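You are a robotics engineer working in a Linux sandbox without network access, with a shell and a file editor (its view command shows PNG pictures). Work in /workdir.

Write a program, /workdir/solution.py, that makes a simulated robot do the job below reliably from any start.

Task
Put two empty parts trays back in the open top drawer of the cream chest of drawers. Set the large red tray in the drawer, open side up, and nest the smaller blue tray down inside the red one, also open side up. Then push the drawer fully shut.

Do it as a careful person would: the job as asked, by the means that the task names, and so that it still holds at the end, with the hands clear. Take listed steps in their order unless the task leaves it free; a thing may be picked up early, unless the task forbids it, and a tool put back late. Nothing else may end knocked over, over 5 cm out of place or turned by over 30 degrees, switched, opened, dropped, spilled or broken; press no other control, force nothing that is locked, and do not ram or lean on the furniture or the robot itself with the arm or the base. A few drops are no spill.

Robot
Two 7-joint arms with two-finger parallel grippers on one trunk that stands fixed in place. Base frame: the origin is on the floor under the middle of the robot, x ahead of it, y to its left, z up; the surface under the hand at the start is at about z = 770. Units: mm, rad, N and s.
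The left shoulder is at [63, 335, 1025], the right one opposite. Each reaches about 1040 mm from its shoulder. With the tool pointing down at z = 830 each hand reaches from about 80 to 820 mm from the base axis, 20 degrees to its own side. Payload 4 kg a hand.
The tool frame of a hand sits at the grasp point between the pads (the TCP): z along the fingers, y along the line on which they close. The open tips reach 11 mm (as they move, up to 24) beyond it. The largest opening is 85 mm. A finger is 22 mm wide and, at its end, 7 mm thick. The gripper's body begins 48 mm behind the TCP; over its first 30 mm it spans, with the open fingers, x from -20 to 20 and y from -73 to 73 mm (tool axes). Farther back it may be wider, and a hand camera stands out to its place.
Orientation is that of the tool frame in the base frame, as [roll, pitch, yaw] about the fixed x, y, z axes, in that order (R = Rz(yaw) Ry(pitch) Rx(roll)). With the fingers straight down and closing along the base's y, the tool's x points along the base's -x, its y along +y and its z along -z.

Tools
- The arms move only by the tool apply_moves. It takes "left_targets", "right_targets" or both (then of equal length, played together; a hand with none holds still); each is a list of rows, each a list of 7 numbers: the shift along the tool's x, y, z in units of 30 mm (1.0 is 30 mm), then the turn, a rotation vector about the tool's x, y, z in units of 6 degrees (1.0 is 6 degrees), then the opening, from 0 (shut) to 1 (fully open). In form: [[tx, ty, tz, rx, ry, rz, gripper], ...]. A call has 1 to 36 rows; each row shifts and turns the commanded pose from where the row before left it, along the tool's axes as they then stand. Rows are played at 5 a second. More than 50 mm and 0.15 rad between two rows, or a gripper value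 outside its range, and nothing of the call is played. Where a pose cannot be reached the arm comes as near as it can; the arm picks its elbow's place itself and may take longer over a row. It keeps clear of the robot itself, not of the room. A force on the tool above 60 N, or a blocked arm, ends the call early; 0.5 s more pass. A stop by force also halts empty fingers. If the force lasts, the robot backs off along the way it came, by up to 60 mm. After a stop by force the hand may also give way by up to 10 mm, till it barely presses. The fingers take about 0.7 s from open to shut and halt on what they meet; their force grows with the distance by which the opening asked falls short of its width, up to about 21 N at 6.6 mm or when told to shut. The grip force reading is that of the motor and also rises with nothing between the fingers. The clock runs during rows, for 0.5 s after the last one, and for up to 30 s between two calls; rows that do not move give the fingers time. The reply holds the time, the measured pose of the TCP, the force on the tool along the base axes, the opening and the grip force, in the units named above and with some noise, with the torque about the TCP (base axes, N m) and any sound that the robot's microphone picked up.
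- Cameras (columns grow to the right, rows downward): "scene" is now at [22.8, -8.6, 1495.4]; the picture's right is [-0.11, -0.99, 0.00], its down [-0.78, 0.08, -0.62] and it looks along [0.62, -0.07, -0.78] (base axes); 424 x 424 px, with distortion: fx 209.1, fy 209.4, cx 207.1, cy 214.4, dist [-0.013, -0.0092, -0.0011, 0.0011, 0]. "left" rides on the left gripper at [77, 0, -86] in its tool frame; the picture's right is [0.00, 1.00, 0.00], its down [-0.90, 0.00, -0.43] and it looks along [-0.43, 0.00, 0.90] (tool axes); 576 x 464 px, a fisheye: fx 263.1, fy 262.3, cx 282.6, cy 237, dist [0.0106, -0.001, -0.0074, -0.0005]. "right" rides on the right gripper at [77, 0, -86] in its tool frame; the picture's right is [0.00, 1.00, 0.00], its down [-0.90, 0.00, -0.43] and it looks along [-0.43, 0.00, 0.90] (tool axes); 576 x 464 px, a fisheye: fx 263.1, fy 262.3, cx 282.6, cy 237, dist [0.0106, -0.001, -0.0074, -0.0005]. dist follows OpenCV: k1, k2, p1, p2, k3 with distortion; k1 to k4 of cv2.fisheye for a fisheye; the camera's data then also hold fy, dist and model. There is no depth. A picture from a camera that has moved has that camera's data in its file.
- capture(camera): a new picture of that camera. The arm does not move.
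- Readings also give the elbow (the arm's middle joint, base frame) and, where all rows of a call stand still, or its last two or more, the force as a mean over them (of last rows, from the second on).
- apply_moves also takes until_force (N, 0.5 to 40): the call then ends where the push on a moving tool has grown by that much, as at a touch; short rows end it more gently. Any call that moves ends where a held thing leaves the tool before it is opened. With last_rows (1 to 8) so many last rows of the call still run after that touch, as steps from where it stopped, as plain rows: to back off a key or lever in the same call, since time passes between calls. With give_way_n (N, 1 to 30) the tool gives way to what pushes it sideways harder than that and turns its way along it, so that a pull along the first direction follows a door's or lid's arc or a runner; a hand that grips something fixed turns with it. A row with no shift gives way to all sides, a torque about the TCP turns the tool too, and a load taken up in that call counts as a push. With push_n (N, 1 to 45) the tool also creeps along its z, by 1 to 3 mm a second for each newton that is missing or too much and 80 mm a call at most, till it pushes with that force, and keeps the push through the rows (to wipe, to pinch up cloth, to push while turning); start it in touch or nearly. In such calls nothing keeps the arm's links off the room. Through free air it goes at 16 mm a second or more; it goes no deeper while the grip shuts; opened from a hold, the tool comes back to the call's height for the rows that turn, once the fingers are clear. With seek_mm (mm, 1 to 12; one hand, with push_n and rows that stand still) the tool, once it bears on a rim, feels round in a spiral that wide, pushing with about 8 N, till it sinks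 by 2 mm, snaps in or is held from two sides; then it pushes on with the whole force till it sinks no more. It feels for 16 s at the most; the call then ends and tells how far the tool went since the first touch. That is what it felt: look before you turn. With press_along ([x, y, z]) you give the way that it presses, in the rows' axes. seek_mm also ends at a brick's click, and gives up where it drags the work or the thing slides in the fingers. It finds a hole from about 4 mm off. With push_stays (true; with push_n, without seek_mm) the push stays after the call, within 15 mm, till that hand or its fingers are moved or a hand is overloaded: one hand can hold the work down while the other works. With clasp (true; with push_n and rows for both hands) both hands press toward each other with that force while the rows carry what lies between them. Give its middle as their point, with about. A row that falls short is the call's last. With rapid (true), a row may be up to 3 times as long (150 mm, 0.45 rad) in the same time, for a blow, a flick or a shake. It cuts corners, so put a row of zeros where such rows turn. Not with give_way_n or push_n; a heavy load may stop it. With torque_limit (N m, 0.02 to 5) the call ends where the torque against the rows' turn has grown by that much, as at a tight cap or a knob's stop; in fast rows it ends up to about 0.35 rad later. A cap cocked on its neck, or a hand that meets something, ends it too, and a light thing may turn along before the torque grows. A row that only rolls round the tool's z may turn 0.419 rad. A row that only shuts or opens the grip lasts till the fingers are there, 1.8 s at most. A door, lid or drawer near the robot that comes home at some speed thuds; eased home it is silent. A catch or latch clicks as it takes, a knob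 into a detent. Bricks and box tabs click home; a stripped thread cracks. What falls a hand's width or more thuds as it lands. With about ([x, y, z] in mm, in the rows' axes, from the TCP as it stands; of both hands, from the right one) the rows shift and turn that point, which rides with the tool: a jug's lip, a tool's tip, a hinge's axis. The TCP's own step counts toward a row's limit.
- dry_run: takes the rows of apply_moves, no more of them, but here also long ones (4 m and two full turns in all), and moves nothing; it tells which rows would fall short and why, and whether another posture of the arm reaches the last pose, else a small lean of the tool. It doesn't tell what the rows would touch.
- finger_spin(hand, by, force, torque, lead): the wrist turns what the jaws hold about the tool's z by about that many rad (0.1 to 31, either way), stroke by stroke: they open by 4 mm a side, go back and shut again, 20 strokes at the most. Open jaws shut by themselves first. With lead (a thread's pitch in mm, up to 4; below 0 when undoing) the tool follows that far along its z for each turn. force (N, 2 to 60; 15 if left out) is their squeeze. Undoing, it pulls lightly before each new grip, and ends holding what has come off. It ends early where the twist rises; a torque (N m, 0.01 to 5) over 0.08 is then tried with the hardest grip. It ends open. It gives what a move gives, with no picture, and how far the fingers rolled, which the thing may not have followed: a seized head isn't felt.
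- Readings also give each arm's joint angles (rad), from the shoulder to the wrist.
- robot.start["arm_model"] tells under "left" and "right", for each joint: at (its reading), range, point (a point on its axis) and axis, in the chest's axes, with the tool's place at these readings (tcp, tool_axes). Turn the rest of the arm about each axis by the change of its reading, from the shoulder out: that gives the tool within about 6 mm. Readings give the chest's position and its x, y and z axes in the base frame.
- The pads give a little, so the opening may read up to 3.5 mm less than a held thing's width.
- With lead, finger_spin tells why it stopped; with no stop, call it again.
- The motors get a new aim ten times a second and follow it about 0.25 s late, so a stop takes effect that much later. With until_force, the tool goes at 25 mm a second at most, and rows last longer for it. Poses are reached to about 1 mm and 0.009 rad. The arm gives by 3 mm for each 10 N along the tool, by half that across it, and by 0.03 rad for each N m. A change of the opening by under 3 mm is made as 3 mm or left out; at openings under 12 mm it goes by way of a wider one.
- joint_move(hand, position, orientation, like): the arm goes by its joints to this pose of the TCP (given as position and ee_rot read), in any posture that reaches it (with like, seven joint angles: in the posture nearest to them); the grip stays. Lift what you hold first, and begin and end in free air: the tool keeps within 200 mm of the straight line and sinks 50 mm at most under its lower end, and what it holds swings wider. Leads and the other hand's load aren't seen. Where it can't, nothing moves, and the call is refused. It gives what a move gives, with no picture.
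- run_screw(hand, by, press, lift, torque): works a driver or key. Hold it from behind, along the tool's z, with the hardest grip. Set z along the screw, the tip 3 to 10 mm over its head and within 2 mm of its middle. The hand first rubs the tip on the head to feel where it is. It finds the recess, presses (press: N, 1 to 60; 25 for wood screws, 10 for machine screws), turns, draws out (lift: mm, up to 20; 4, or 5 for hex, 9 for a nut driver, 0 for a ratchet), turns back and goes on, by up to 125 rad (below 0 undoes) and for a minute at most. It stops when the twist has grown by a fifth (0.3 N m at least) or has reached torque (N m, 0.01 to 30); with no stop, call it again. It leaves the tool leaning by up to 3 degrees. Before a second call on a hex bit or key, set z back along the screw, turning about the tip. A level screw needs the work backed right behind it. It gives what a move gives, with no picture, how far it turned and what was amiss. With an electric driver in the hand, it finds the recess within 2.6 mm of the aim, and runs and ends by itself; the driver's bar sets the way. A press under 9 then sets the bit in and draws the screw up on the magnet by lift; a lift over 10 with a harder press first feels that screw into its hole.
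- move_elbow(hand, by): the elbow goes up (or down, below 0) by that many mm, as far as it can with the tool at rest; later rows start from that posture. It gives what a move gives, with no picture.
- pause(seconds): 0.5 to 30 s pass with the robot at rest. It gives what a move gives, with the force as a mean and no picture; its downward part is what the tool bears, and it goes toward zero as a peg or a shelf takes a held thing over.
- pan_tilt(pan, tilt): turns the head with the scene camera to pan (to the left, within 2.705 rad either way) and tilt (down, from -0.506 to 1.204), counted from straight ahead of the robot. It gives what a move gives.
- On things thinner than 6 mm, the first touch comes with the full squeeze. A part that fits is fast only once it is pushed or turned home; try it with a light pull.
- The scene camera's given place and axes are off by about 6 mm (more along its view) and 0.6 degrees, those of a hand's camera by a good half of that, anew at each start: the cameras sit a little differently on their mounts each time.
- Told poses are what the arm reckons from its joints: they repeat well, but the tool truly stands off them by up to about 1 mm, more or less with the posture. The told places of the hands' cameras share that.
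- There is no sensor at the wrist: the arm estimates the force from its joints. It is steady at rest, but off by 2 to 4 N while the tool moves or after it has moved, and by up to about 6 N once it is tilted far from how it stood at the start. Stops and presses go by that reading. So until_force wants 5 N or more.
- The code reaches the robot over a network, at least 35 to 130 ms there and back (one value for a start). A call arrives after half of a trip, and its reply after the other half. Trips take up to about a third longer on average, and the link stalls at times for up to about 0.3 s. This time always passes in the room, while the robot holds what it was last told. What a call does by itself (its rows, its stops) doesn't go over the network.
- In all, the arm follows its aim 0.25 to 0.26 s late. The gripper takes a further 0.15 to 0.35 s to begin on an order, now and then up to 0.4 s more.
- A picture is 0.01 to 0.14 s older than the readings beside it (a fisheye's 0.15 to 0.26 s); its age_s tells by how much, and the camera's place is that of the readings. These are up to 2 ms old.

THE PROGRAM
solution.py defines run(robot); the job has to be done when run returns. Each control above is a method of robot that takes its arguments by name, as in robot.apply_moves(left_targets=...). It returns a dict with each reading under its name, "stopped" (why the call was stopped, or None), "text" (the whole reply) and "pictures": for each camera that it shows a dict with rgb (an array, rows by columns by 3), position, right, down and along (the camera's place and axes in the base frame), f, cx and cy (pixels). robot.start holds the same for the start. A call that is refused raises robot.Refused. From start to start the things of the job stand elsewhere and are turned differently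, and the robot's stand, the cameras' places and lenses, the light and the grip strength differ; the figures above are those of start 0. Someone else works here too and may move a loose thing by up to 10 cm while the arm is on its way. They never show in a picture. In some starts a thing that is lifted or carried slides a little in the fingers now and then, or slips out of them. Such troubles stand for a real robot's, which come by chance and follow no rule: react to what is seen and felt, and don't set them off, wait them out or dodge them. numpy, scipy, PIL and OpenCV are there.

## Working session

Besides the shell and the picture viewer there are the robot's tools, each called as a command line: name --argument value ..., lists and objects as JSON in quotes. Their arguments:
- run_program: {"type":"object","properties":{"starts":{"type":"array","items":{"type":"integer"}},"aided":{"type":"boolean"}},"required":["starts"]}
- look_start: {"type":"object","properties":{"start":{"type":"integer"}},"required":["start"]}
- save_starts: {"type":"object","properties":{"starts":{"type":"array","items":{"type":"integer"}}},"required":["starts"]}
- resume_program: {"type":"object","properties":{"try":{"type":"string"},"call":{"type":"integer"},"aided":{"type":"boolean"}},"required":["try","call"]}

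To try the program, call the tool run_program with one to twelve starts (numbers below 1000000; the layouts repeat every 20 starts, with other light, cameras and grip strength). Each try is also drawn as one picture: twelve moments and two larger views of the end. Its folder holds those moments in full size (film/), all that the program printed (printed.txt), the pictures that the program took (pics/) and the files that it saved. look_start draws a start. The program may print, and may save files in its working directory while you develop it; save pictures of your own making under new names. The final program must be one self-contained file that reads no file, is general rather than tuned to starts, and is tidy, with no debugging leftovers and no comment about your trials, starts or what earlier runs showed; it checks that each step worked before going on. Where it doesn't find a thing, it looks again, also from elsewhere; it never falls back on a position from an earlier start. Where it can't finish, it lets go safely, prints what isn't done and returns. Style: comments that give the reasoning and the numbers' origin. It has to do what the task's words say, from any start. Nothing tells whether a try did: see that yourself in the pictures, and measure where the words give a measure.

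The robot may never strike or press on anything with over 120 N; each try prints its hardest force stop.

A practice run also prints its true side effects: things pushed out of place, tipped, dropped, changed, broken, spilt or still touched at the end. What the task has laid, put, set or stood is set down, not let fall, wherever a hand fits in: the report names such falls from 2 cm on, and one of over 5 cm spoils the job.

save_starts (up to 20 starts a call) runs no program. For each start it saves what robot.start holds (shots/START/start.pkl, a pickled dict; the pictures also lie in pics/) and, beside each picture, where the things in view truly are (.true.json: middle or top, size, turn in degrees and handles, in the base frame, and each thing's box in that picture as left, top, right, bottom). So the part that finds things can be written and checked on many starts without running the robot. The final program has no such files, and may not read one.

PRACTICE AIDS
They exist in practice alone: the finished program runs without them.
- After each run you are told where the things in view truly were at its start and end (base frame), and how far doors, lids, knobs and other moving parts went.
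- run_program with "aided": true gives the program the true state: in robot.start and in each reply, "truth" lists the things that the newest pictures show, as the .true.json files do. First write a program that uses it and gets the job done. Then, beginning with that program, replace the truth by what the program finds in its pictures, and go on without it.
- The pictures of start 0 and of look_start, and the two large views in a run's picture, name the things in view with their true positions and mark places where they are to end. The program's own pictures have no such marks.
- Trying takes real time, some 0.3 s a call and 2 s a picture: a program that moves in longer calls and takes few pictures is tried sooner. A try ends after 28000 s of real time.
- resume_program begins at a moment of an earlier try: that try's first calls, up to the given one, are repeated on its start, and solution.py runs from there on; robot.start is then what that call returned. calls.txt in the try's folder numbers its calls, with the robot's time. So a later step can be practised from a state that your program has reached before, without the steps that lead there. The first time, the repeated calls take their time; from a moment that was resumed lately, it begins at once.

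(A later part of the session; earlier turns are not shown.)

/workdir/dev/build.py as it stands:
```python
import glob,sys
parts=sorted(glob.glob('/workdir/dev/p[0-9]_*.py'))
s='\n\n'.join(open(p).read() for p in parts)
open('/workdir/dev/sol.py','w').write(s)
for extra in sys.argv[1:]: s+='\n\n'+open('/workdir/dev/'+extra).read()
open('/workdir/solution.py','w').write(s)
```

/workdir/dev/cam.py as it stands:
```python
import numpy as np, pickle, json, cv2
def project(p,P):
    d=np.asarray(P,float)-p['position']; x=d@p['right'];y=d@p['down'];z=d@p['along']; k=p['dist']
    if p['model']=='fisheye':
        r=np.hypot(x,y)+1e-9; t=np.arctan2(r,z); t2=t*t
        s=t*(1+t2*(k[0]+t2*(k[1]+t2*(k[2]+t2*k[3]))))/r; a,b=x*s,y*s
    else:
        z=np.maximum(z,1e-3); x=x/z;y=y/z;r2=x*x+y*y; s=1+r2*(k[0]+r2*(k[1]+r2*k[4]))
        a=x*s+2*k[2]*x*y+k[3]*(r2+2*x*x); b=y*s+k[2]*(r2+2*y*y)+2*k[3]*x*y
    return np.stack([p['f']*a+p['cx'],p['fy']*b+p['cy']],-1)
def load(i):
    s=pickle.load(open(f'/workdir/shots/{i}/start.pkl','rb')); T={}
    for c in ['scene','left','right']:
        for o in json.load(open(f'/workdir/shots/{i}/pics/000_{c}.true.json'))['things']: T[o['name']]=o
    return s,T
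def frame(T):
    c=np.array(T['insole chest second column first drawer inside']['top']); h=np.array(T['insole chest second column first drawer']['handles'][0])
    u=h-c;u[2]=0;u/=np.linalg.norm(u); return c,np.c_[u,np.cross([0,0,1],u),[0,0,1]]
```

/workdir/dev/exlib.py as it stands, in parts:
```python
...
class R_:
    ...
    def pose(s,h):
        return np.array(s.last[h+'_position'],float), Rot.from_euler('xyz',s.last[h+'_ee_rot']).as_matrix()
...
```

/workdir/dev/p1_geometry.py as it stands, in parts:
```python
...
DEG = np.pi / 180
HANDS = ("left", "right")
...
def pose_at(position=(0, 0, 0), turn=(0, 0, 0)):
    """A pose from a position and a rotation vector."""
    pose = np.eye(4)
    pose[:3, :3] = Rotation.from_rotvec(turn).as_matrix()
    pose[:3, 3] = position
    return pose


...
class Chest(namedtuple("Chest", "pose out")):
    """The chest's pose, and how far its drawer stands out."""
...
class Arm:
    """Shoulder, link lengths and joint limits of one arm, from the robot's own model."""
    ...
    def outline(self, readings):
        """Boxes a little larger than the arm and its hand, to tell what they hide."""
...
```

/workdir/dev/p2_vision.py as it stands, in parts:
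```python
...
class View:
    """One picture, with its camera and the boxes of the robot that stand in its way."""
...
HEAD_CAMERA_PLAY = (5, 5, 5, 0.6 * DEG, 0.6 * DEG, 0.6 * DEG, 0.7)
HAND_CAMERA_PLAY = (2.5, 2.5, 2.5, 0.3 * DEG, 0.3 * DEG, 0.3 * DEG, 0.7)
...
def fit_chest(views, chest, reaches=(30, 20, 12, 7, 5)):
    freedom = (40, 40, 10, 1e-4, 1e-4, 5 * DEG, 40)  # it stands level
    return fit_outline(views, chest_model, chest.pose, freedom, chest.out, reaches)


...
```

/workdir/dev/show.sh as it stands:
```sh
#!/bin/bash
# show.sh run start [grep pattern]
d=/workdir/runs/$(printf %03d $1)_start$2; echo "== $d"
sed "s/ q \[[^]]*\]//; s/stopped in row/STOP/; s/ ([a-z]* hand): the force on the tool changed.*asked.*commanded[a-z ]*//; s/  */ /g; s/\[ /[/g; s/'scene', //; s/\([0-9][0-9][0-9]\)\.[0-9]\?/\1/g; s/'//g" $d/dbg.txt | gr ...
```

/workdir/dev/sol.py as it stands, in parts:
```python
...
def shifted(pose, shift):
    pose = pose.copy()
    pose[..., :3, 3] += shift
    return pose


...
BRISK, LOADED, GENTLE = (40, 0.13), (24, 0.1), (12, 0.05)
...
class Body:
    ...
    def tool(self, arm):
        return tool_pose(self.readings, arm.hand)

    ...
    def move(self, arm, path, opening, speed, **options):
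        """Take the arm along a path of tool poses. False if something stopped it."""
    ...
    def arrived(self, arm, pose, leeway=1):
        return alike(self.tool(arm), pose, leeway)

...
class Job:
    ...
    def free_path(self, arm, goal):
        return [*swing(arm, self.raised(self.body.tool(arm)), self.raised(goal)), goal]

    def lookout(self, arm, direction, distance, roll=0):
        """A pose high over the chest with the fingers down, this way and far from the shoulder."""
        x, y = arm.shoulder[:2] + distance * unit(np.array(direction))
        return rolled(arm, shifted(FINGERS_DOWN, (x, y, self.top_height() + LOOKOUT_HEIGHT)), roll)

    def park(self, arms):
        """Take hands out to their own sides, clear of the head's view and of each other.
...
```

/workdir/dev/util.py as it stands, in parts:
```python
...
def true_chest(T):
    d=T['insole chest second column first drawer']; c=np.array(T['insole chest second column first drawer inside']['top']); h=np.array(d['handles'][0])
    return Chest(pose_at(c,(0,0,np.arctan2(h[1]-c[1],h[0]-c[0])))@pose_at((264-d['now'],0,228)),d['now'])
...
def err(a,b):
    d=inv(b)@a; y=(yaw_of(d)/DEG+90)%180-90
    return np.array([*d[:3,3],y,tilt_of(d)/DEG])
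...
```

run_program --starts '[1,4,7,11,12,14,15,16,17,18,19,10]' --aided true

```text
start 1: the program ran to its end; ended at 223 s after 92 calls; force stops 0; side effects: none; picture: runs/008_start1/film.png
truly, at the start (base frame, mm): reject tray middle [698.0, -330.0, 1028.0], turned -98.0 degrees; insole chest second column first drawer inside top [499.0, -154.0, 775.0], turned -174.0 degrees; strap tray middle [869.0, 316.0, 1023.0], turned 38.0 degrees; insole chest second column first drawer middle [471.0, -157.0, 833.0], slid to 300.0 (shut 0.0, open 420.0)
truly, at the end (base frame, mm): reject tray middle [711.0, -156.0, 800.0], turned -84.0 degrees; strap tray middle [709.0, -159.0, 799.0], turned 96.0 degrees; insole chest second column first drawer middle [769.0, -124.0, 833.0], slid to -0.0 (shut 0.0, open 420.0)
truly, parts that move: insole chest second column first drawer slides from 0 (shut) to 420 (open) mm: 300 at the start, -0 to 300 on the way, -0 at the end; insole chest third column first drawer slides from 0 (shut) to 420 (open) mm: 0 at the start, 0 to 0 on the way, 0 at the end; insole chest first column first drawer slides from 0 (shut) to 420 (open) mm: 0 at the start, 0 to 0 on the way, 0 at the end; insole chest first column second drawer slides from 0 (shut) to 420 (open) mm: 0 at the start, 0 to 0 on the way, 0 at the end
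Trying again: the left hand did not get to its pose.
Done: the trays are nested in the drawer, and the drawer is shut.

start 4: the program ran to its end; ended at 172 s after 69 calls; force stops 0; side effects: none; picture: runs/008_start4/film.png
truly, at the start (base frame, mm): reject tray middle [672.0, -268.0, 1025.0], turned -53.0 degrees; insole chest second column first drawer inside top [469.0, -166.0, 772.0], turned -177.0 degrees; strap tray middle [640.0, 295.0, 1020.0], turned -143.0 degrees; insole chest second column first drawer middle [441.0, -167.0, 830.0], slid to 300.0 (shut 0.0, open 420.0)
truly, at the end (base frame, mm): reject tray middle [677.0, -185.0, 797.0], turned -87.0 degrees; strap tray middle [680.0, -191.0, 796.0], turned 92.0 degrees; insole chest second column first drawer middle [740.0, -152.0, 830.0], slid to -0.0 (shut 0.0, open 420.0)
truly, parts that move: insole chest second column first drawer slides from 0 (shut) to 420 (open) mm: 300 at the start, -0 to 300 on the way, -0 at the end; insole chest second column second drawer slides from 0 (shut) to 420 (open) mm: 0 at the start, 0 to 0 on the way, 0 at the end; insole chest first column first drawer slides from 0 (shut) to 420 (open) mm: 0 at the start, 0 to 0 on the way, 0 at the end
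Done: the trays are nested in the drawer, and the drawer is shut.

start 7: the program ran to its end; ended at 177 s after 74 calls; force stops 0; side effects: none; picture: runs/008_start7/film.png
truly, at the start (base frame, mm): reject tray middle [763.0, -78.0, 1024.0], turned -165.0 degrees; insole chest second column first drawer inside top [675.0, -336.0, 771.0], turned -137.0 degrees; strap tray middle [441.0, 173.0, 1019.0], turned -54.0 degrees; insole chest second column first drawer middle [655.0, -355.0, 829.0], slid to 300.0 (shut 0.0, open 420.0)
truly, at the end (base frame, mm): reject tray middle [845.0, -207.0, 796.0], turned 133.0 degrees; strap tray middle [848.0, -210.0, 795.0], turned -47.0 degrees; insole chest second column first drawer middle [873.0, -149.0, 829.0], slid to -0.0 (shut 0.0, open 420.0)
truly, parts that move: insole chest second column first drawer slides from 0 (shut) to 420 (open) mm: 300 at the start, -0 to 300 on the way, -0 at the end; insole chest first column first drawer slides from 0 (shut) to 420 (open) mm: 0 at the start, 0 to 0 on the way, 0 at the end; insole chest second column second drawer slides from 0 (shut) to 420 (open) mm: 0 at the start, 0 to 0 on the way, 0 at the end
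Trying again: the right hand did not get to its pose.
Done: the trays are nested in the drawer, and the drawer is shut.

start 11: the program ran to its end; ended at 202 s after 86 calls; force stops 0; side effects: none; picture: runs/008_start11/film.png
truly, at the start (base frame, mm): reject tray middle [574.0, -505.0, 1016.0], turned 89.0 degrees; insole chest second column first drawer inside top [469.0, -273.0, 763.0], turned 173.0 degrees; strap tray middle [810.0, 194.0, 1011.0], turned 54.0 degrees; insole chest second column first drawer middle [441.0, -270.0, 822.0], slid to 300.0 (shut 0.0, open 420.0)
truly, at the end (base frame, mm): reject tray middle [675.0, -320.0, 788.0], turned 83.0 degrees; strap tray middle [673.0, -327.0, 787.0], turned 83.0 degrees; insole chest second column first drawer middle [739.0, -306.0, 822.0], slid to -0.0 (shut 0.0, open 420.0); passed sample tray middle [651.0, -857.0, 1011.0], turned 173.0 degrees
truly, parts that move: insole chest second column first drawer slides from 0 (shut) to 420 (open) mm: 300 at the start, -0 to 300 on the way, -0 at the end; insole chest second column second drawer slides from 0 (shut) to 420 (open) mm: 0 at the start, 0 to 0 on the way, 0 at the end; insole chest first column first drawer slides from 0 (shut) to 420 (open) mm: 0 at the start, 0 to 0 on the way, 0 at the end; insole chest first column second drawer slides from 0 (shut) to 420 (open) mm: 0 at the start, 0 to 0 on the way, 0 at the end
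Done: the trays are nested in the drawer, and the drawer is shut.

start 12: the program ran to its end; ended at 640 s after 233 calls; force stops 0; side effects: reject tray tipped; reject tray was dropped, not set down; picture: runs/008_start12/film.png
truly, at the start (base frame, mm): reject tray middle [882.0, -288.0, 1016.0], turned -22.0 degrees; insole chest second column first drawer inside top [513.0, -181.0, 763.0], turned -174.0 degrees; strap tray middle [585.0, 304.0, 1011.0], turned 95.0 degrees; insole chest second column first drawer middle [485.0, -184.0, 821.0], slid to 300.0 (shut 0.0, open 420.0)
truly, at the end (base frame, mm): reject tray middle [416.0, -202.0, 788.0], turned -79.0 degrees; insole chest second column first drawer inside top [513.0, -181.0, 763.0], turned -174.0 degrees; strap tray middle [585.0, 304.0, 1011.0], turned 95.0 degrees; insole chest second column first drawer middle [485.0, -184.0, 821.0], slid to 300.0 (shut 0.0, open 420.0)
truly, parts that move: insole chest second column first drawer slides from 0 (shut) to 420 (open) mm: 300 at the start, 300 to 300 on the way, 300 at the end; insole chest second column second drawer slides from 0 (shut) to 420 (open) mm: 0 at the start, 0 to 0 on the way, 0 at the end
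Trying again: the tray slipped out of the fingers.
Trying again: the fingers met something above the tray's floor.
Trying again: the fingers met something above the tray's floor.
Trying again: the fingers met something above the tray's floor.
Trying again: the fingers met something above the tray's floor.
Trying again: the fingers met something above the tray's floor.
Trying again: the fingers met something above the tray's floor.
Trying again: the fingers met something above the tray's floor.
Trying again: the fingers met something above the tray's floor.
Trying again: the fingers met something above the tray's floor.
Trying again: the fingers met something above the tray's floor.
Trying again: the fingers met something above the tray's floor.
Trying again: the fingers met something above the tray's floor.
Trying again: the fingers met something above the tray's floor.
Not done (too many setbacks): the red tray is not put away, the blue tray is not put away, the drawer is not shut.

start 14: the program ran to its end; ended at 176 s after 72 calls; force stops 0; side effects: none; picture: runs/008_start14/film.png
truly, at the start (base frame, mm): reject tray middle [751.0, -102.0, 1022.0], turned -97.0 degrees; insole chest second column first drawer inside top [475.0, -217.0, 769.0], turned 177.0 degrees; strap tray middle [746.0, 287.0, 1017.0], turned -52.0 degrees; insole chest second column first drawer middle [447.0, -215.0, 827.0], slid to 300.0 (shut 0.0, open 420.0)
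truly, at the end (base frame, mm): reject tray middle [677.0, -257.0, 794.0], turned -93.0 degrees; strap tray middle [677.0, -264.0, 793.0], turned -93.0 degrees; insole chest second column first drawer middle [746.0, -233.0, 827.0], slid to -0.0 (shut 0.0, open 420.0); passed sample tray middle [703.0, -594.0, 1017.0], turned 177.0 degrees
truly, parts that move: insole chest second column first drawer slides from 0 (shut) to 420 (open) mm: 300 at the start, -0 to 300 on the way, -0 at the end; insole chest first column first drawer slides from 0 (shut) to 420 (open) mm: 0 at the start, 0 to 0 on the way, 0 at the end
Done: the trays are nested in the drawer, and the drawer is shut.

start 15: the program ran to its end; ended at 176 s after 70 calls; force stops 0; side effects: none; picture: runs/008_start15/film.png
truly, at the start (base frame, mm): reject tray middle [788.0, -282.0, 1020.0], turned 162.0 degrees; insole chest second column first drawer inside top [476.0, -190.0, 767.0], turned -178.0 degrees; strap tray middle [607.0, 273.0, 1015.0], turned 108.0 degrees; insole chest second column first drawer middle [447.0, -191.0, 825.0], slid to 300.0 (shut 0.0, open 420.0)
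truly, at the end (base frame, mm): reject tray middle [687.0, -203.0, 792.0], turned 92.0 degrees; strap tray middle [683.0, -211.0, 791.0], turned 92.0 degrees; insole chest second column first drawer middle [747.0, -178.0, 825.0], slid to -0.0 (shut 0.0, open 420.0); passed sample tray middle [750.0, -748.0, 1015.0], turned -178.0 degrees
truly, parts that move: insole chest second column first drawer slides from 0 (shut) to 420 (open) mm: 300 at the start, -0 to 300 on the way, -0 at the end; insole chest second column second drawer slides from 0 (shut) to 420 (open) mm: 0 at the start, 0 to 0 on the way, 0 at the end; insole chest first column first drawer slides from 0 (shut) to 420 (open) mm: 0 at the start, 0 to 0 on the way, 0 at the end
Done: the trays are nested in the drawer, and the drawer is shut.

start 16: the program ran to its end; ended at 168 s after 69 calls; force stops 0; side effects: none; picture: runs/008_start16/film.png
truly, at the start (base frame, mm): reject tray middle [689.0, -237.0, 1016.0], turned -126.0 degrees; insole chest second column first drawer inside top [464.0, -167.0, 764.0], turned 178.0 degrees; strap tray middle [727.0, 144.0, 1011.0], turned 25.0 degrees; insole chest second column first drawer middle [436.0, -166.0, 822.0], slid to 300.0 (shut 0.0, open 420.0)
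truly, at the end (base frame, mm): reject tray middle [673.0, -156.0, 788.0], turned -92.0 degrees; strap tray middle [676.0, -163.0, 787.0], turned -92.0 degrees; insole chest second column first drawer middle [735.0, -175.0, 822.0], slid to -0.0 (shut 0.0, open 420.0); passed sample tray middle [697.0, -740.0, 1011.0], turned 178.0 degrees
truly, parts that move: insole chest second column first drawer slides from 0 (shut) to 420 (open) mm: 300 at the start, -0 to 300 on the way, -0 at the end; insole chest third column first drawer slides from 0 (shut) to 420 (open) mm: 0 at the start, 0 to 0 on the way, 0 at the end; insole chest first column first drawer slides from 0 (shut) to 420 (open) mm: 0 at the start, 0 to 0 on the way, 0 at the end
Done: the trays are nested in the drawer, and the drawer is shut.

start 17: the program ran to its end; ended at 168 s after 66 calls; force stops 0; side effects: none; picture: runs/008_start17/film.png
truly, at the start (base frame, mm): reject tray middle [747.0, -425.0, 1017.0], turned -57.0 degrees; insole chest second column first drawer inside top [480.0, -182.0, 765.0], turned -176.0 degrees; strap tray middle [779.0, 172.0, 1012.0], turned 100.0 degrees; insole chest second column first drawer middle [451.0, -183.0, 823.0], slid to 300.0 (shut 0.0, open 420.0)
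truly, at the end (base frame, mm): reject tray middle [692.0, -192.0, 789.0], turned -86.0 degrees; strap tray middle [693.0, -194.0, 788.0], turned 93.0 degrees; insole chest second column first drawer middle [751.0, -165.0, 823.0], slid to -0.0 (shut 0.0, open 420.0)
truly, parts that move: insole chest second column first drawer slides from 0 (shut) to 420 (open) mm: 300 at the start, -0 to 300 on the way, -0 at the end; insole chest third column first drawer slides from 0 (shut) to 420 (open) mm: 0 at the start, 0 to 0 on the way, 0 at the end; insole chest first column first drawer slides from 0 (shut) to 420 (open) mm: 0 at the start, 0 to 0 on the way, 0 at the end; insole chest first column second drawer slides from 0 (shut) to 420 (open) mm: 0 at the start, 0 to 0 on the way, 0 at the end
Done: the trays are nested in the drawer, and the drawer is shut.

start 18: the program ran to its end; ended at 219 s after 93 calls; force stops 0; side effects: none; picture: runs/008_start18/film.png
truly, at the start (base frame, mm): reject tray middle [802.0, -71.0, 1028.0], turned -176.0 degrees; insole chest second column first drawer inside top [456.0, 48.0, 775.0], turned -177.0 degrees; strap tray middle [636.0, 213.0, 1023.0], turned -84.0 degrees; insole chest second column first drawer middle [428.0, 47.0, 833.0], slid to 300.0 (shut 0.0, open 420.0)
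truly, at the end (base frame, mm): reject tray middle [665.0, 36.0, 800.0], turned 93.0 degrees; strap tray middle [665.0, 34.0, 799.0], turned -88.0 degrees; insole chest second column first drawer middle [728.0, 62.0, 833.0], slid to -0.0 (shut 0.0, open 420.0); passed sample tray middle [738.0, -542.0, 1023.0], turned -177.0 degrees; insole chest first column first drawer middle [702.0, 550.0, 833.0], slid to 0.0 (shut 0.0, open 420.0)
truly, parts that move: insole chest second column first drawer slides from 0 (shut) to 420 (open) mm: 300 at the start, -0 to 300 on the way, -0 at the end; insole chest first column first drawer slides from 0 (shut) to 420 (open) mm: 0 at the start, 0 to 0 on the way, 0 at the end; insole chest third column first drawer slides from 0 (shut) to 420 (open) mm: 0 at the start, 0 to 0 on the way, 0 at the end
Trying again: the tray slipped out of the fingers.
Done: the trays are nested in the drawer, and the drawer is shut.

start 19: the program ran to its end; ended at 164 s after 70 calls; force stops 0; side effects: none; picture: runs/008_start19/film.png
truly, at the start (base frame, mm): reject tray middle [838.0, -241.0, 1035.0], turned 121.0 degrees; insole chest second column first drawer inside top [659.0, -377.0, 782.0], turned -141.0 degrees; strap tray middle [576.0, 44.0, 1030.0], turned 143.0 degrees; insole chest second column first drawer middle [637.0, -395.0, 840.0], slid to 300.0 (shut 0.0, open 420.0); insole chest first column first drawer middle [560.0, 172.0, 840.0], slid to 0.0 (shut 0.0, open 420.0)
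truly, at the end (base frame, mm): reject tray middle [840.0, -264.0, 807.0], turned 130.0 degrees; strap tray middle [842.0, -269.0, 806.0], turned 130.0 degrees; insole chest second column first drawer middle [869.0, -205.0, 840.0], slid to -0.0 (shut 0.0, open 420.0)
truly, parts that move: insole chest second column first drawer slides from 0 (shut) to 420 (open) mm: 300 at the start, -0 to 300 on the way, -0 at the end; insole chest first column first drawer slides from 0 (shut) to 420 (open) mm: 0 at the start, 0 to 0 on the way, 0 at the end; insole chest second column second drawer slides from 0 (shut) to 420 (open) mm: 0 at the start, 0 to 0 on the way, 0 at the end; insole chest first column second drawer slides from 0 (shut) to 420 (open) mm: 0 at the start, 0 to 0 on the way, 0 at the end
Done: the trays are nested in the drawer, and the drawer is shut.

start 10: the program ran to its end; ended at 172 s after 70 calls; force stops 0; side effects: none; picture: runs/008_start10/film.png
truly, at the start (base frame, mm): reject tray middle [741.0, -156.0, 1031.0], turned 172.0 degrees; insole chest second column first drawer inside top [508.0, -176.0, 778.0], turned -175.0 degrees; strap tray middle [744.0, 212.0, 1026.0], turned -179.0 degrees; insole chest second column first drawer middle [480.0, -178.0, 836.0], slid to 300.0 (shut 0.0, open 420.0)
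truly, at the end (base frame, mm): reject tray middle [714.0, -180.0, 803.0], turned 95.0 degrees; strap tray middle [714.0, -187.0, 802.0], turned 95.0 degrees; insole chest second column first drawer middle [779.0, -154.0, 836.0], slid to -0.0 (shut 0.0, open 420.0)
truly, parts that move: insole chest second column first drawer slides from 0 (shut) to 420 (open) mm: 300 at the start, -0 to 300 on the way, -0 at the end; insole chest second column second drawer slides from 0 (shut) to 420 (open) mm: 0 at the start, 0 to 0 on the way, 0 at the end; insole chest first column first drawer slides from 0 (shut) to 420 (open) mm: 0 at the start, 0 to 0 on the way, 0 at the end; insole chest first column second drawer slides from 0 (shut) to 420 (open) mm: 0 at the start, 0 to 0 on the way, 0 at the end
Done: the trays are nested in the drawer, and the drawer is shut.
```

```bash
cd /workdir && dev/show.sh 8 12 . 200 | sed -n '12,40p' | cut -c1-170; for s in 1 7; do grep -B4 "did not get" runs/008_start$s/dbg.txt | grep -v green | sed 's/  */ /g'| cut -c1-200; done; dev/show.sh 8 18 . | grep -B3 -A9 "slipped"
```

```text
 #11 t32 r 3 [453 -170 1162] F [0. -0.6 0.3] op 16.0 
 #12 t37 r 0 [427 -543 1155] F [-0.4 -0.7 -1.4] op 16.0 
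find red [scene] at [891 -292 1015 ] yaw -22 tilt 0.0 ERR [9. -4.7 -1. ] yaw -0.4 truetilt 0 sup 1.00
find blue [scene] at [589 303 1010] yaw -86 tilt 0.0 ERR [4.7 -0.2 -0.7] yaw -0.8 truetilt 0 sup 1.00
PLAN red right w2 lean30 s24 op44 final (127,24,89)
 #14 t41 r 16 [751 -243 1093] F [-0.1 1.6 0.7] op 44.0 
find red [right] at [883 -288 1014] yaw -22 tilt 0.0 ERR [1.2 -0.9 -1.8] yaw -0.3 truetilt 0 sup 1.00
 #17 t46 r 17 7 [755 -210 1040] F [2.2 1.8 -0.2] op 44.0 
 #18 t49 r 18 7 [756 -211 1019] F [1.2 1. 1.3] op 44.4 STOP 14
 #19 t50 r 4 [755 -210 1023] F [0.4 0.3 0.6] op 44.0 
 #20 t53 r 4 [755 -211 1023] F [0.4 0.4 1.8] op 4.0 
find red [right] at [883 -290 1014] yaw -22 tilt 0.0 ERR [1.5 -0.6 -1.2] yaw -0.4 truetilt 0 sup 1.00
 #23 t59 r 27 [438 -64.9 1093 ] F [1.9 0.9 -1.9] op 0.0 STOP 27 (right hand): the held thing left the tool; the commanded pose is now the measured one thud
SETBACK the tray slipped out of the fingers
 #24 t60 r 4 [438 -65.2 1121] F [1.1 0.6 -2. ] op 16.0 
 #25 t64 r 0 [426 -543 1155] F [-1.4 -0.5 -0.8] op 16.0 
find red [scene] at [408 -199 787] yaw -78 tilt 0.0 ERR [-1.7 3.5 -13.7] yaw -1.0 truetilt 179 sup 1.00
find blue [scene] at [589 303 1010] yaw -86 tilt 0.0 ERR [4.1 -0.8 -0.6] yaw -0.8 truetilt 0 sup 1.00
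 #27 t68 r 12 [453 -171 1154] F [-0.9 -0.9 0.2] op 16.0 
 #29 t74 r 26 [453 -171 1154] F [0.9 0.2 1.6] op 16.0 
find blue [right, right] at [589 303 1010] yaw -86 tilt 0.0 ERR [4.2 -0.8 -0.6] yaw -0.8 truetilt 0 sup 1.00
find red [right, right] at [413 -198 784] yaw -78 tilt 0.0 ERR [3.5 4.4 -16.7] yaw -1.0 truetilt 179 sup 1.00
find blue [right, right] at [589 303 1010] yaw -86 tilt 0.0 ERR [4.2 -0.8 -0.6] yaw -0.8 truetilt 0 sup 1.00
PLAN red left w2 lean10 s0 op16 final (127,24,89)
 #31 t76 r 3 [453 -171 1154] F [0.8 0.3 1.7] op 16.0 
 #32 t80 r 0 [427 -544 1155] F [-0.6 0.4 -0.3] op 16.0 
 #33 t85 l 19 [373 -56.4 1095] F [0.9 -0.7 -2.1] op 15.6 
 #34 t93 l 36 7 [371 -55.4 920] F [1.2 1.9 0.5] op 15.6 
 #35 t96 l 12 7 [371 -56.2 865] F [2.6 0.4 -0.9] op 15.6 
find blue ['scene', 'left'] at [ 413.4 -187.6 790.1] yaw -84 tilt 0.0 ERR [ 2.4 4.4 -8.9] yaw -0.1 truetilt 0 sup 0.99
 #75 t156 l 6 [ 400.9 -70.2 1129.6] F [ 0.5 -0.8 -0.8] op 15.8 q [0.78, 0.55, -0.19, 0.86, 0.1, 1.74, -1.03] 
 #76 t160 l 0 [ 425.3 547.5 1164.8] F [-0.2 -0.7 -0.5] op 15.8 q [-0.55, 0.28, -0.0, 1.15, 0.0, 1.72, 0.01] 
 #77 t166 l 25 [ 199.8 -190.3 1100.9] F [ 0.8 0. -0.3] op 0.0 q [1.3, 0.58, -0.34, 0.96, 0.45, 1.67, -1.67] 
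SETBACK the left hand did not get to its pose
find blue ['scene'] at [ 439.6 171.3 1018.4] yaw -53 tilt 0.0 ERR [-1.4 -1.7 -0.6] yaw 0.8 truetilt 0 sup 1.00
PLAN blue right w2 lean10 s-19 op44 final (127,28,89)
 #37 t86 r 25 [ 340.6 253.3 1106.7] F [ 1.1 -0.7 -0.1] op 44.0 q [1.09, 0.8, -0.31, 0.5, 0.33, 1.71, -0.57] 
SETBACK the right hand did not get to its pose
find red [right] at [805 -66.6 1021] yaw -176 tilt 0.0 ERR [1.4 4.4 -6.3] yaw -0.1 truetilt 0 sup 1.00
 #26 t64 r 30 [383 169 1098] F [1.3 -0.8 -0.4] op 4.1 
 #27 t66 r 10 [384 169 931] F [1.3 0.3 0.8] op 0.0 STOP 9 (right hand): the held thing left the tool; the commanded pose is now the measured one thud
SETBACK the tray slipped out of the fingers
 #28 t69 r 11 [383 169 1127 ] F [-0.9 -1.6 -0.9] op 15.9 
 #29 t74 r 0 [424 -547 1161] F [1.2 -0.4 -0.6] op 15.9 
find red [scene] at [360 22.1 793] yaw -87 tilt 0.0 ERR [0.8 2.1 -6.9] yaw 0.4 truetilt 0 sup 1.00
find blue [scene] at [641 218 1016] yaw -84 tilt 0.0 ERR [5.2 5.7 -6.2] yaw 0.4 truetilt 0 sup 1.00
 #31 t79 l 17 [354 31.6 1161] F [0.4 -0.1 -1.2] op 15.9 
 #33 t85 l 26 [354 31.8 1161] F [-0.6 0.5 0.5] op 15.9 
find blue [left, left] at [641 218 1016] yaw -84 tilt 0.0 ERR [5.1 5.6 -6.2] yaw 0.4 truetilt 0 sup 1.00
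find red [left, left] at [359 19.1 793 ] yaw -87 tilt 0.0 ERR [-1. -0.9 -7. ] yaw 0.1 truetilt 0 sup 1.00
find blue [left, left] at [641 218 1016] yaw -84 tilt 0.0 ERR [5.1 5.6 -6.2] yaw 0.4 truetilt 0 sup 1.00
```

View /workdir/runs/008_start12/film.png

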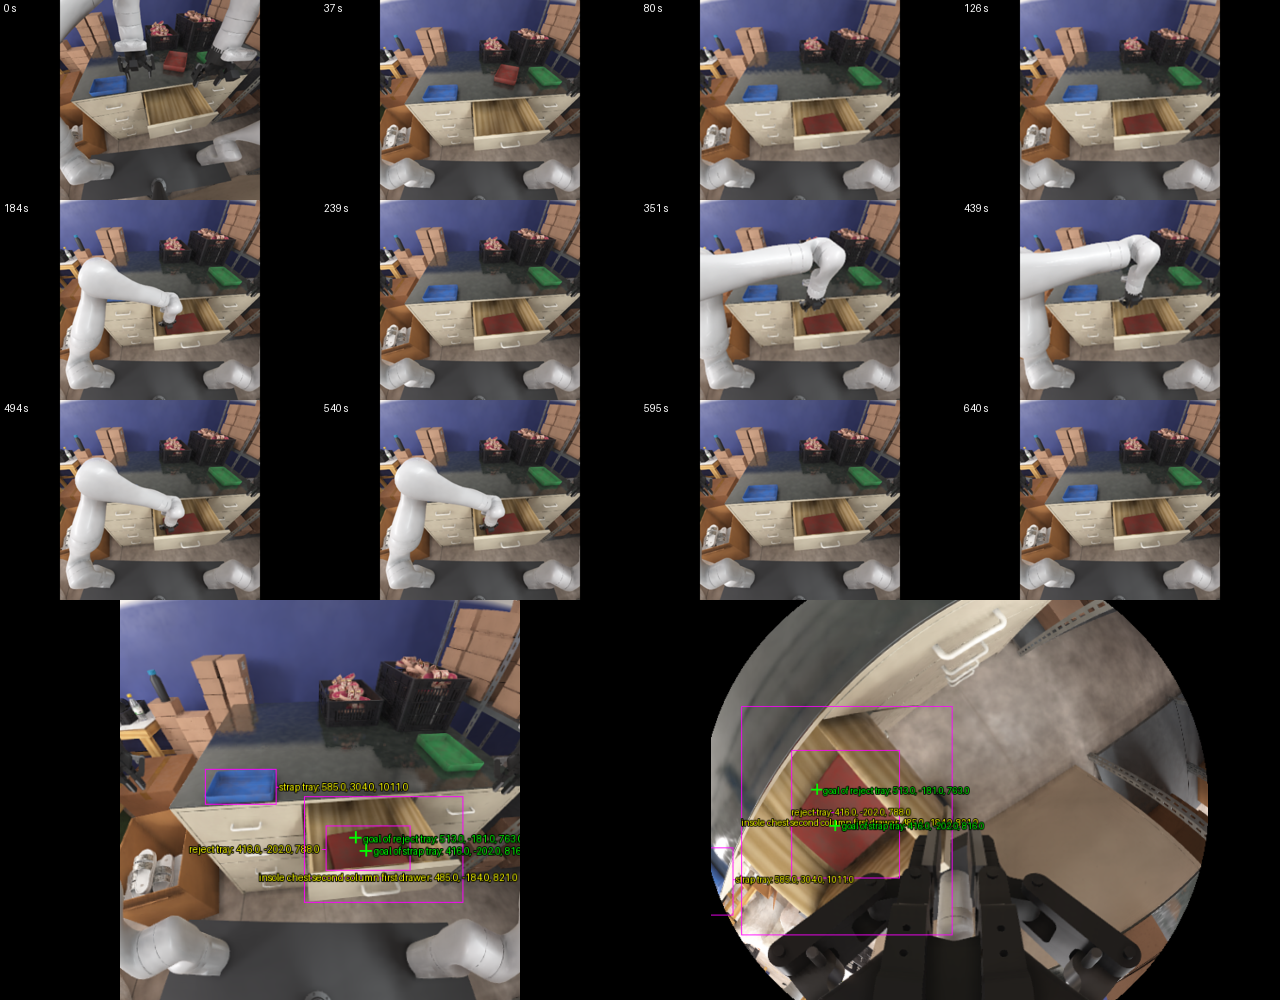

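```bash
cd /workdir; sed -n 36,38p runs/008_start7/calls.txt | cut -c1-300; grep -A8 "did not get" runs/008_start7/dbg.txt | grep -v green| sed 's/  */ /g'| cut -c1-200;  grep -A9 "did not get" runs/008_start1/dbg.txt | sed 's/  */ /g'| cut -c1-200
cat > dev/ex1.py <<'E'
def run(robot):
    job=Job(robot); b=job.body; job.park(b.arms)
    for arm in b.arms:
        sg=-np.sign(arm.shoulder[1])
        for dist,h in ((430,105),(540,105),(660,105),(540,-60)):
            job.park(b.arms)
            def P(a): return shifted(job.lookout(arm,(np.cos(a*DEG),sg*np.sin(a*DEG)),dist),(0,0,h-165+15))
            if h<0: continue
            b.move(arm,job.free_path(arm,P(45)),16,BRISK)
            for a in range(50,95,5):
                b.move(arm,[P(a)],16,LOADED)
                if not b.arrived(arm,P(a)):
                    print(arm.hand,dist,h,a,b.tool(arm)[:3,3].round(),P(a)[:3,3].round(),b.readings[arm.hand+'_elbow'],b.readings['text'][-350:] if dist==430 else ''); break
            b.move(arm,[P(45)],16,LOADED)
    print(robot.dry_run(left_targets=[[0,0,1,0,0,0,0],[30,0,0,0,0,0,0]]))
    print(robot.dry_run(left_targets=[[0,0,1,0,0,0,0]]))
E
python3 dev/build.py ex1.py
```

```text
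36 79.2 s capture
37 85.5 s apply_moves
38 86.8 s apply_moves
SETBACK the right hand did not get to its pose
 #38 t87 r 3 [ 341.3 253.4 1128. ] F [ 1.4 -0.3 -0.7] op 16.0 q [1.11, 0.84, -0.3, 0.34, 0.34, 1.82, -0.54] 
 #39 t92 r 0 [ 427.2 -543.5 1163.7] F [1.4 1.6 0.3] op 16.0 q [-0.55, 0.27, -0.02, 1.16, 0.01, 1.71, -0.01] 
find blue ['scene'] at [ 383.2 158.1 1018.8] yaw -54 tilt 0.0 ERR [-0.8 -0.9 -0.2] yaw 1.1 truetilt 0 sup 1.00
PLAN blue right w2 lean10 s0 op44 final (127,28,89)
 #41 t98 r 26 [ 303. 252.5 1102.3] F [ 1.1 -0.8 -1.2] op 44.0 q [1.11, 0.75, -0.38, 0.62, 0.38, 1.66, -0.68] 
find blue ['scene', 'right'] at [ 382.7 157.7 1018.6] yaw -54 tilt 0.0 ERR [-1.3 -1.3 -0.4] yaw 0.6 truetilt 0 sup 0.92
 #44 t102 r 14 7 [ 312.3 257.1 1048.4] F [-0.2 0.3 -0.8] op 44.0 q [1.07, 0.76, -0.38, 0.78, 0.37, 1.5, -0.71] 
SETBACK the left hand did not get to its pose
 #78 t167 l 4 [ 200.2 -189.6 1130.5] F [ 1.2 -1.5 -0.5] op 15.8 q [1.31, 0.58, -0.33, 0.85, 0.45, 1.76, -1.63] 
 #79 t173 l 0 [ 426. 546.7 1164.7] F [-0.4 0.1 -1. ] op 15.8 q [-0.54, 0.28, -0.01, 1.15, 0.01, 1.72, -0.0] 
 #80 t178 l 25 [ 196.8 -188.7 1107.2] F [ 1.2 -0.3 0.2] op 0.0 q [1.3, 0.56, -0.35, 0.97, 0.45, 1.66, -1.68] 
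find red ['scene', 'left'] at [ 417. -184.1 794. ] yaw -83 tilt 0.0 ERR [ 4. 3.9 -6. ] yaw 0.5 truetilt 0 sup 1.00
find blue ['scene', 'left'] at [ 414.5 -188. 790.9] yaw -84 tilt 0.0 ERR [ 3.5 4. -8.1] yaw 0.0 truetilt 0 sup 1.00
 #83 t180 l 6 [ 197.2 -188.2 1015.5] F [ 0.8 0.1 -0.8] op 0.0 q [1.27, 0.59, -0.34, 1.22, 0.45, 1.41, -1.76] 
 #84 t184 l 15 7 [ 197. -188. 954.5] F [0.8 0.6 0.2] op 0.0 q [1.26, 0.64, -0.35, 1.34, 0.49, 1.26, -1.84] 
 #85 t192 l 36 20 [ 360.8 -170.7 952.6] F [-9.2 -0.5 0.4] op 0.0 q [1.08, 0.68, -0.28, 1.31, 0.63, 1.18, -1.65] 
 #86 t198 l 28 20 [ 493.5 -156.2 950.7] F [-10.2 2.9 2.3] op 0.0 q [0.96, 0.76, -0.2, 1.19, 0.7, 1.11, -1.49] 
```

run_program --starts '[0]' --aided true

```text
start 0: the program ran to its end; ended at 146 s after 68 calls; force stops 0; side effects: none; picture: runs/009_start0/film.png
truly, at the start (base frame, mm): reject tray middle [746.0, -3.0, 1023.0], turned -159.0 degrees; insole chest second column first drawer inside top [477.0, -185.0, 770.0], turned -176.0 degrees; strap tray middle [782.0, 382.0, 1018.0], turned -22.0 degrees; insole chest second column first drawer middle [449.0, -187.0, 829.0], slid to 300.0 (shut 0.0, open 420.0)
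truly, at the end (base frame, mm): reject tray middle [746.0, -3.0, 1023.0], turned -159.0 degrees; insole chest second column first drawer inside top [477.0, -185.0, 770.0], turned -176.0 degrees; strap tray middle [782.0, 382.0, 1018.0], turned -22.0 degrees; insole chest second column first drawer middle [449.0, -187.0, 829.0], slid to 300.0 (shut 0.0, open 420.0); passed sample tray middle [753.0, -503.0, 1018.0], turned -176.0 degrees
truly, parts that move: insole chest second column first drawer slides from 0 (shut) to 420 (open) mm: 300 at the start, 300 to 300 on the way, 300 at the end; insole chest first column first drawer slides from 0 (shut) to 420 (open) mm: 0 at the start, 0 to 0 on the way, 0 at the end
left 660 105 50 [ 561.  -20. 1125.] [ 487. -171. 1120.] [336.0, 145.0, 1283.9] 
right 660 105 50 [ 557.   26. 1123.] [ 487.  171. 1120.] [334.9, -141.1, 1282.0] 
{'stopped': None, 'text': 'left hand would fall short: row 2 (row 2: joint 6 at its end (1 is at the shoulder); short by 725.0 mm and 0.0 rad; no clear posture reaches the last pose from here)', 'left hand would fall short': 'row 2 (row 2: joint 6 at its end (1 is at the shoulder); short by 725.0 mm and 0.0 rad; no clear posture reaches the last pose from here)', 'truth': [{'name': 'reject tray', 'centre': [746.0, -3.0, 1023.0], 'size': [300.0, 200.0, 50.0], 'yaw': -159.0, 'tilt': 0, 'foot_top_z': [998.0, 1048.0]}, {'name': 'insole chest second column first drawer inside', 'top': [477.0, -185.0, 770.0], 'size': [440.0, 428.0], 'yaw': -176.0}, {'name': 'strap tray', 'centre': [782.0, 382.0, 1018.0], 'size': [250.0, 160.0, 40.0], 'yaw': -22.0, 'tilt': 0, 'foot_top_z': [998.0, 1038.0]}, {'name': 'insole chest second column first drawer', 'centre': [449.0, -187.0, 829.0], 'handles': [[188.0, -208.0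, 872.0]], 'moves': 'slides', 'axis': [-1.0, -0.08, 0.0], 'now': 300.0, 'shut_open': [0.0, 420.0]}, {'name': 'passed sample tray', 'centre': [753.0, -503.0, 1018.0], 'size': [300.0, 180.0, 40.0], 'yaw': -176.0, 'tilt': 0, 'foot_top_z': [998.0, 1038.0]}], 'pictures': {}}
{'stopped': None, 'text': 'every row is in reach', 'every row is in reach': '', 'truth': [{'name': 'reject tray', 'centre': [746.0, -3.0, 1023.0], 'size': [300.0, 200.0, 50.0], 'yaw': -159.0, 'tilt': 0, 'foot_top_z': [998.0, 1048.0]}, {'name': 'insole chest second column first drawer inside', 'top': [477.0, -185.0, 770.0], 'size': [440.0, 428.0], 'yaw': -176.0}, {'name': 'strap tray', 'centre': [782.0, 382.0, 1018.0], 'size': [250.0, 160.0, 40.0], 'yaw': -22.0, 'tilt': 0, 'foot_top_z': [998.0, 1038.0]}, {'name': 'insole chest second column first drawer', 'centre': [449.0, -187.0, 829.0], 'handles': [[188.0, -208.0, 872.0]], 'moves': 'slides', 'axis': [-1.0, -0.08, 0.0], 'now': 300.0, 'shut_open': [0.0, 420.0]}, {'name': 'passed sample tray', 'centre': [753.0, -503.0, 1018.0], 'size': [300.0, 180.0, 40.0], 'yaw': -176.0, 'tilt': 0, 'foot_top_z': [998.0, 1038.0]}], 'pictures': {}}
```

```bash
cd /workdir/dev && python3 build.py hook.py; cat > t11.py <<'E'
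from util import *
R={}
for d in sorted(glob.glob('/workdir/runs/00[78]_start*')):
    n=int(d.split('/')[-1][:3]); s=d.split('start')[-1]
    L=pickle.load(open(d+'/log.pkl','rb')); arms=[Arm(L['start'],h) for h in HANDS]
    V=[View(l['camera'],l['picture'],[b for a in arms for b in a.outline(l['readings'])],np.zeros(6)) for l in L['log'][:3]]
    tc=true_chest(L['log'][0]['truth']); c0=Chest(tc.pose@pose_at((4,-5,3)),295)
    o=[]
    for blur in (0.7,0.25,0.01):
        sol.HEAD_CAMERA_PLAY=(*sol.HEAD_CAMERA_PLAY[:6],blur); sol.HAND_CAMERA_PLAY=(*sol.HAND_CAMERA_PLAY[:6],blur)
        g=fit_chest(V,c0); e=np.array([*err(g.pose,tc.pose)[:4],g.out-300]); R.setdefault(blur,[]).append(e); o.append(str(e))
    print(n,s,*o)
for k,v in R.items(): print(k,np.mean(v,0),np.std(v,0))
E
python3 t11.py
```

```text
7 0 [-3.  -4.   0.3 -0.3  3.8] [-1.  -4.3  3.8 -0.3 -0.8] [-0.3 -4.4  4.8 -0.3 -2.3]
7 1 [-3.4 -0.2 -1.9  0.5  3.8] [-1.2 -0.2  1.4  0.5 -0.5] [-0.5 -0.2  2.7  0.5 -2. ]
7 11 [-2.1  0.1 -2.4  0.4  1.6] [-0.8  0.1 -0.   0.4 -1.1] [ 0.4  0.   2.3  0.3 -3.7]
7 12 [-0.4  0.9 -0.3 -0.3 -1.4] [-0.3  0.9 -0.1 -0.3 -1.6] [-0.3  0.9 -0.1 -0.3 -1.7]
7 13 [-1.6  0.9 -8.6 -0.1  2.7] [ 0.5  0.7 -3.8 -0.1 -2.4] [ 1.4  0.5 -2.1 -0.1 -4.3]
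7 2 [-2.   0.2 -9.  -0.2  2.9] [-2.2  0.2 -9.  -0.2  2.7] [-2.   0.1 -8.5 -0.3  2.1]
7 4 [ 1.9  1.4  4.9 -0.1 -7.4] [ 0.6  1.5  2.4 -0.1 -4.3] [ 0.   1.4  1.5 -0.1 -3.1]
7 5 [-5.4  2.  -4.5 -0.   6.3] [-4.5  2.  -3.7 -0.   5.2] [-4.   2.  -3.1 -0.   4.2]
7 6 [-5.2 -1.8 -2.1  0.4  3.3] [-4.5 -1.9 -1.5  0.4  2.7] [-4.4 -2.  -1.3  0.4  2.7]
7 7 [-2.7 -1.  -0.1  0.1 -0. ] [-2.5 -0.9  0.   0.1 -0.1] [-2.5 -0.9  0.   0.1 -0. ]
7 8 [-6.6  2.8 -0.5 -0.3  7.3] [-5.9  2.7  0.2 -0.3  6.3] [-5.3  2.6  1.  -0.3  5.1]
7 9 [-3.2 -0.6  6.2  0.4  1.1] [-1.6 -0.7  8.5  0.4 -1.7] [-1.3 -0.7  8.9  0.4 -2.3]
8 1 [-4.  -0.4 -1.9  0.4  4.1] [-2.5 -0.6  1.4  0.4 -0.1] [-2.  -0.8  2.9  0.4 -1.8]
8 10 [-2.3  4.1  5.  -0.  -2.4] [-1.7  3.9  6.6 -0.  -4.3] [-1.4  3.8  7.4 -0.1 -5.1]
8 11 [-3.4 -1.6  0.1  0.4  1.7] [-3.1 -2.   2.7  0.3 -1.2] [-2.9 -2.2  4.3  0.3 -2.9]
8 12 [-1.9  1.1 -0.8 -0.3 -0.7] [-1.8  1.1 -0.4 -0.3 -1.1] [-1.7  1.1 -0.2 -0.3 -1.4]
8 14 [-5.1  2.2 -7.6  0.5  7. ] [-4.5  1.5 -4.6  0.5  3.6] [-3.5 -1.9 -0.5  0.5 -1. ]
8 15 [-2.9 -2.1  7.2 -0.2 -3.7] [-2.4 -3.1  8.7 -0.2 -5.6] [-2.3 -3.1  8.8 -0.2 -5.8]
8 16 [-4.8  5.4 -4.4 -0.   7.8] [-3.7  5.  -2.1 -0.1  5. ] [-2.9  4.8  0.6 -0.2  1.7]
8 17 [-3.7 -1.9  0.4 -0.   3.5] [-3.2 -1.9  1.3 -0.   2.4] [-3.  -2.   2.  -0.   1.5]
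8 18 [-3.  -0.8 -5.  -0.1  2.9] [-2.5 -0.8 -4.4 -0.1  2.3] [-2.3 -0.8 -4.2 -0.1  2. ]
8 19 [-2.9  1.8 -7.2  0.1  4.8] [-3.5  1.7 -7.8  0.2  5.1] [-3.4  1.6 -7.8  0.2  4.7]
8 4 [-4.2  5.5 -2.4 -0.   4.1] [-2.9  4.9  1.8 -0.  -1.1] [-2.8  4.9  2.2 -0.  -1.6]
8 7 [-2.3 -2.  -0.2  0.1  0.1] [-2.3 -2.  -0.3  0.1  0.2] [-2.3 -2.  -0.4  0.1  0.3]
0.7 [-3.1  0.5 -1.5  0.1  2.2] [1.7 2.3 4.3 0.3 3.5]
0.25 [-2.4  0.3  0.   0.   0.4] [1.6 2.3 4.3 0.3 3.2]
0.01 [-2.   0.1  0.9  0.  -0.6] [1.6 2.3 4.2 0.3 3. ]
```

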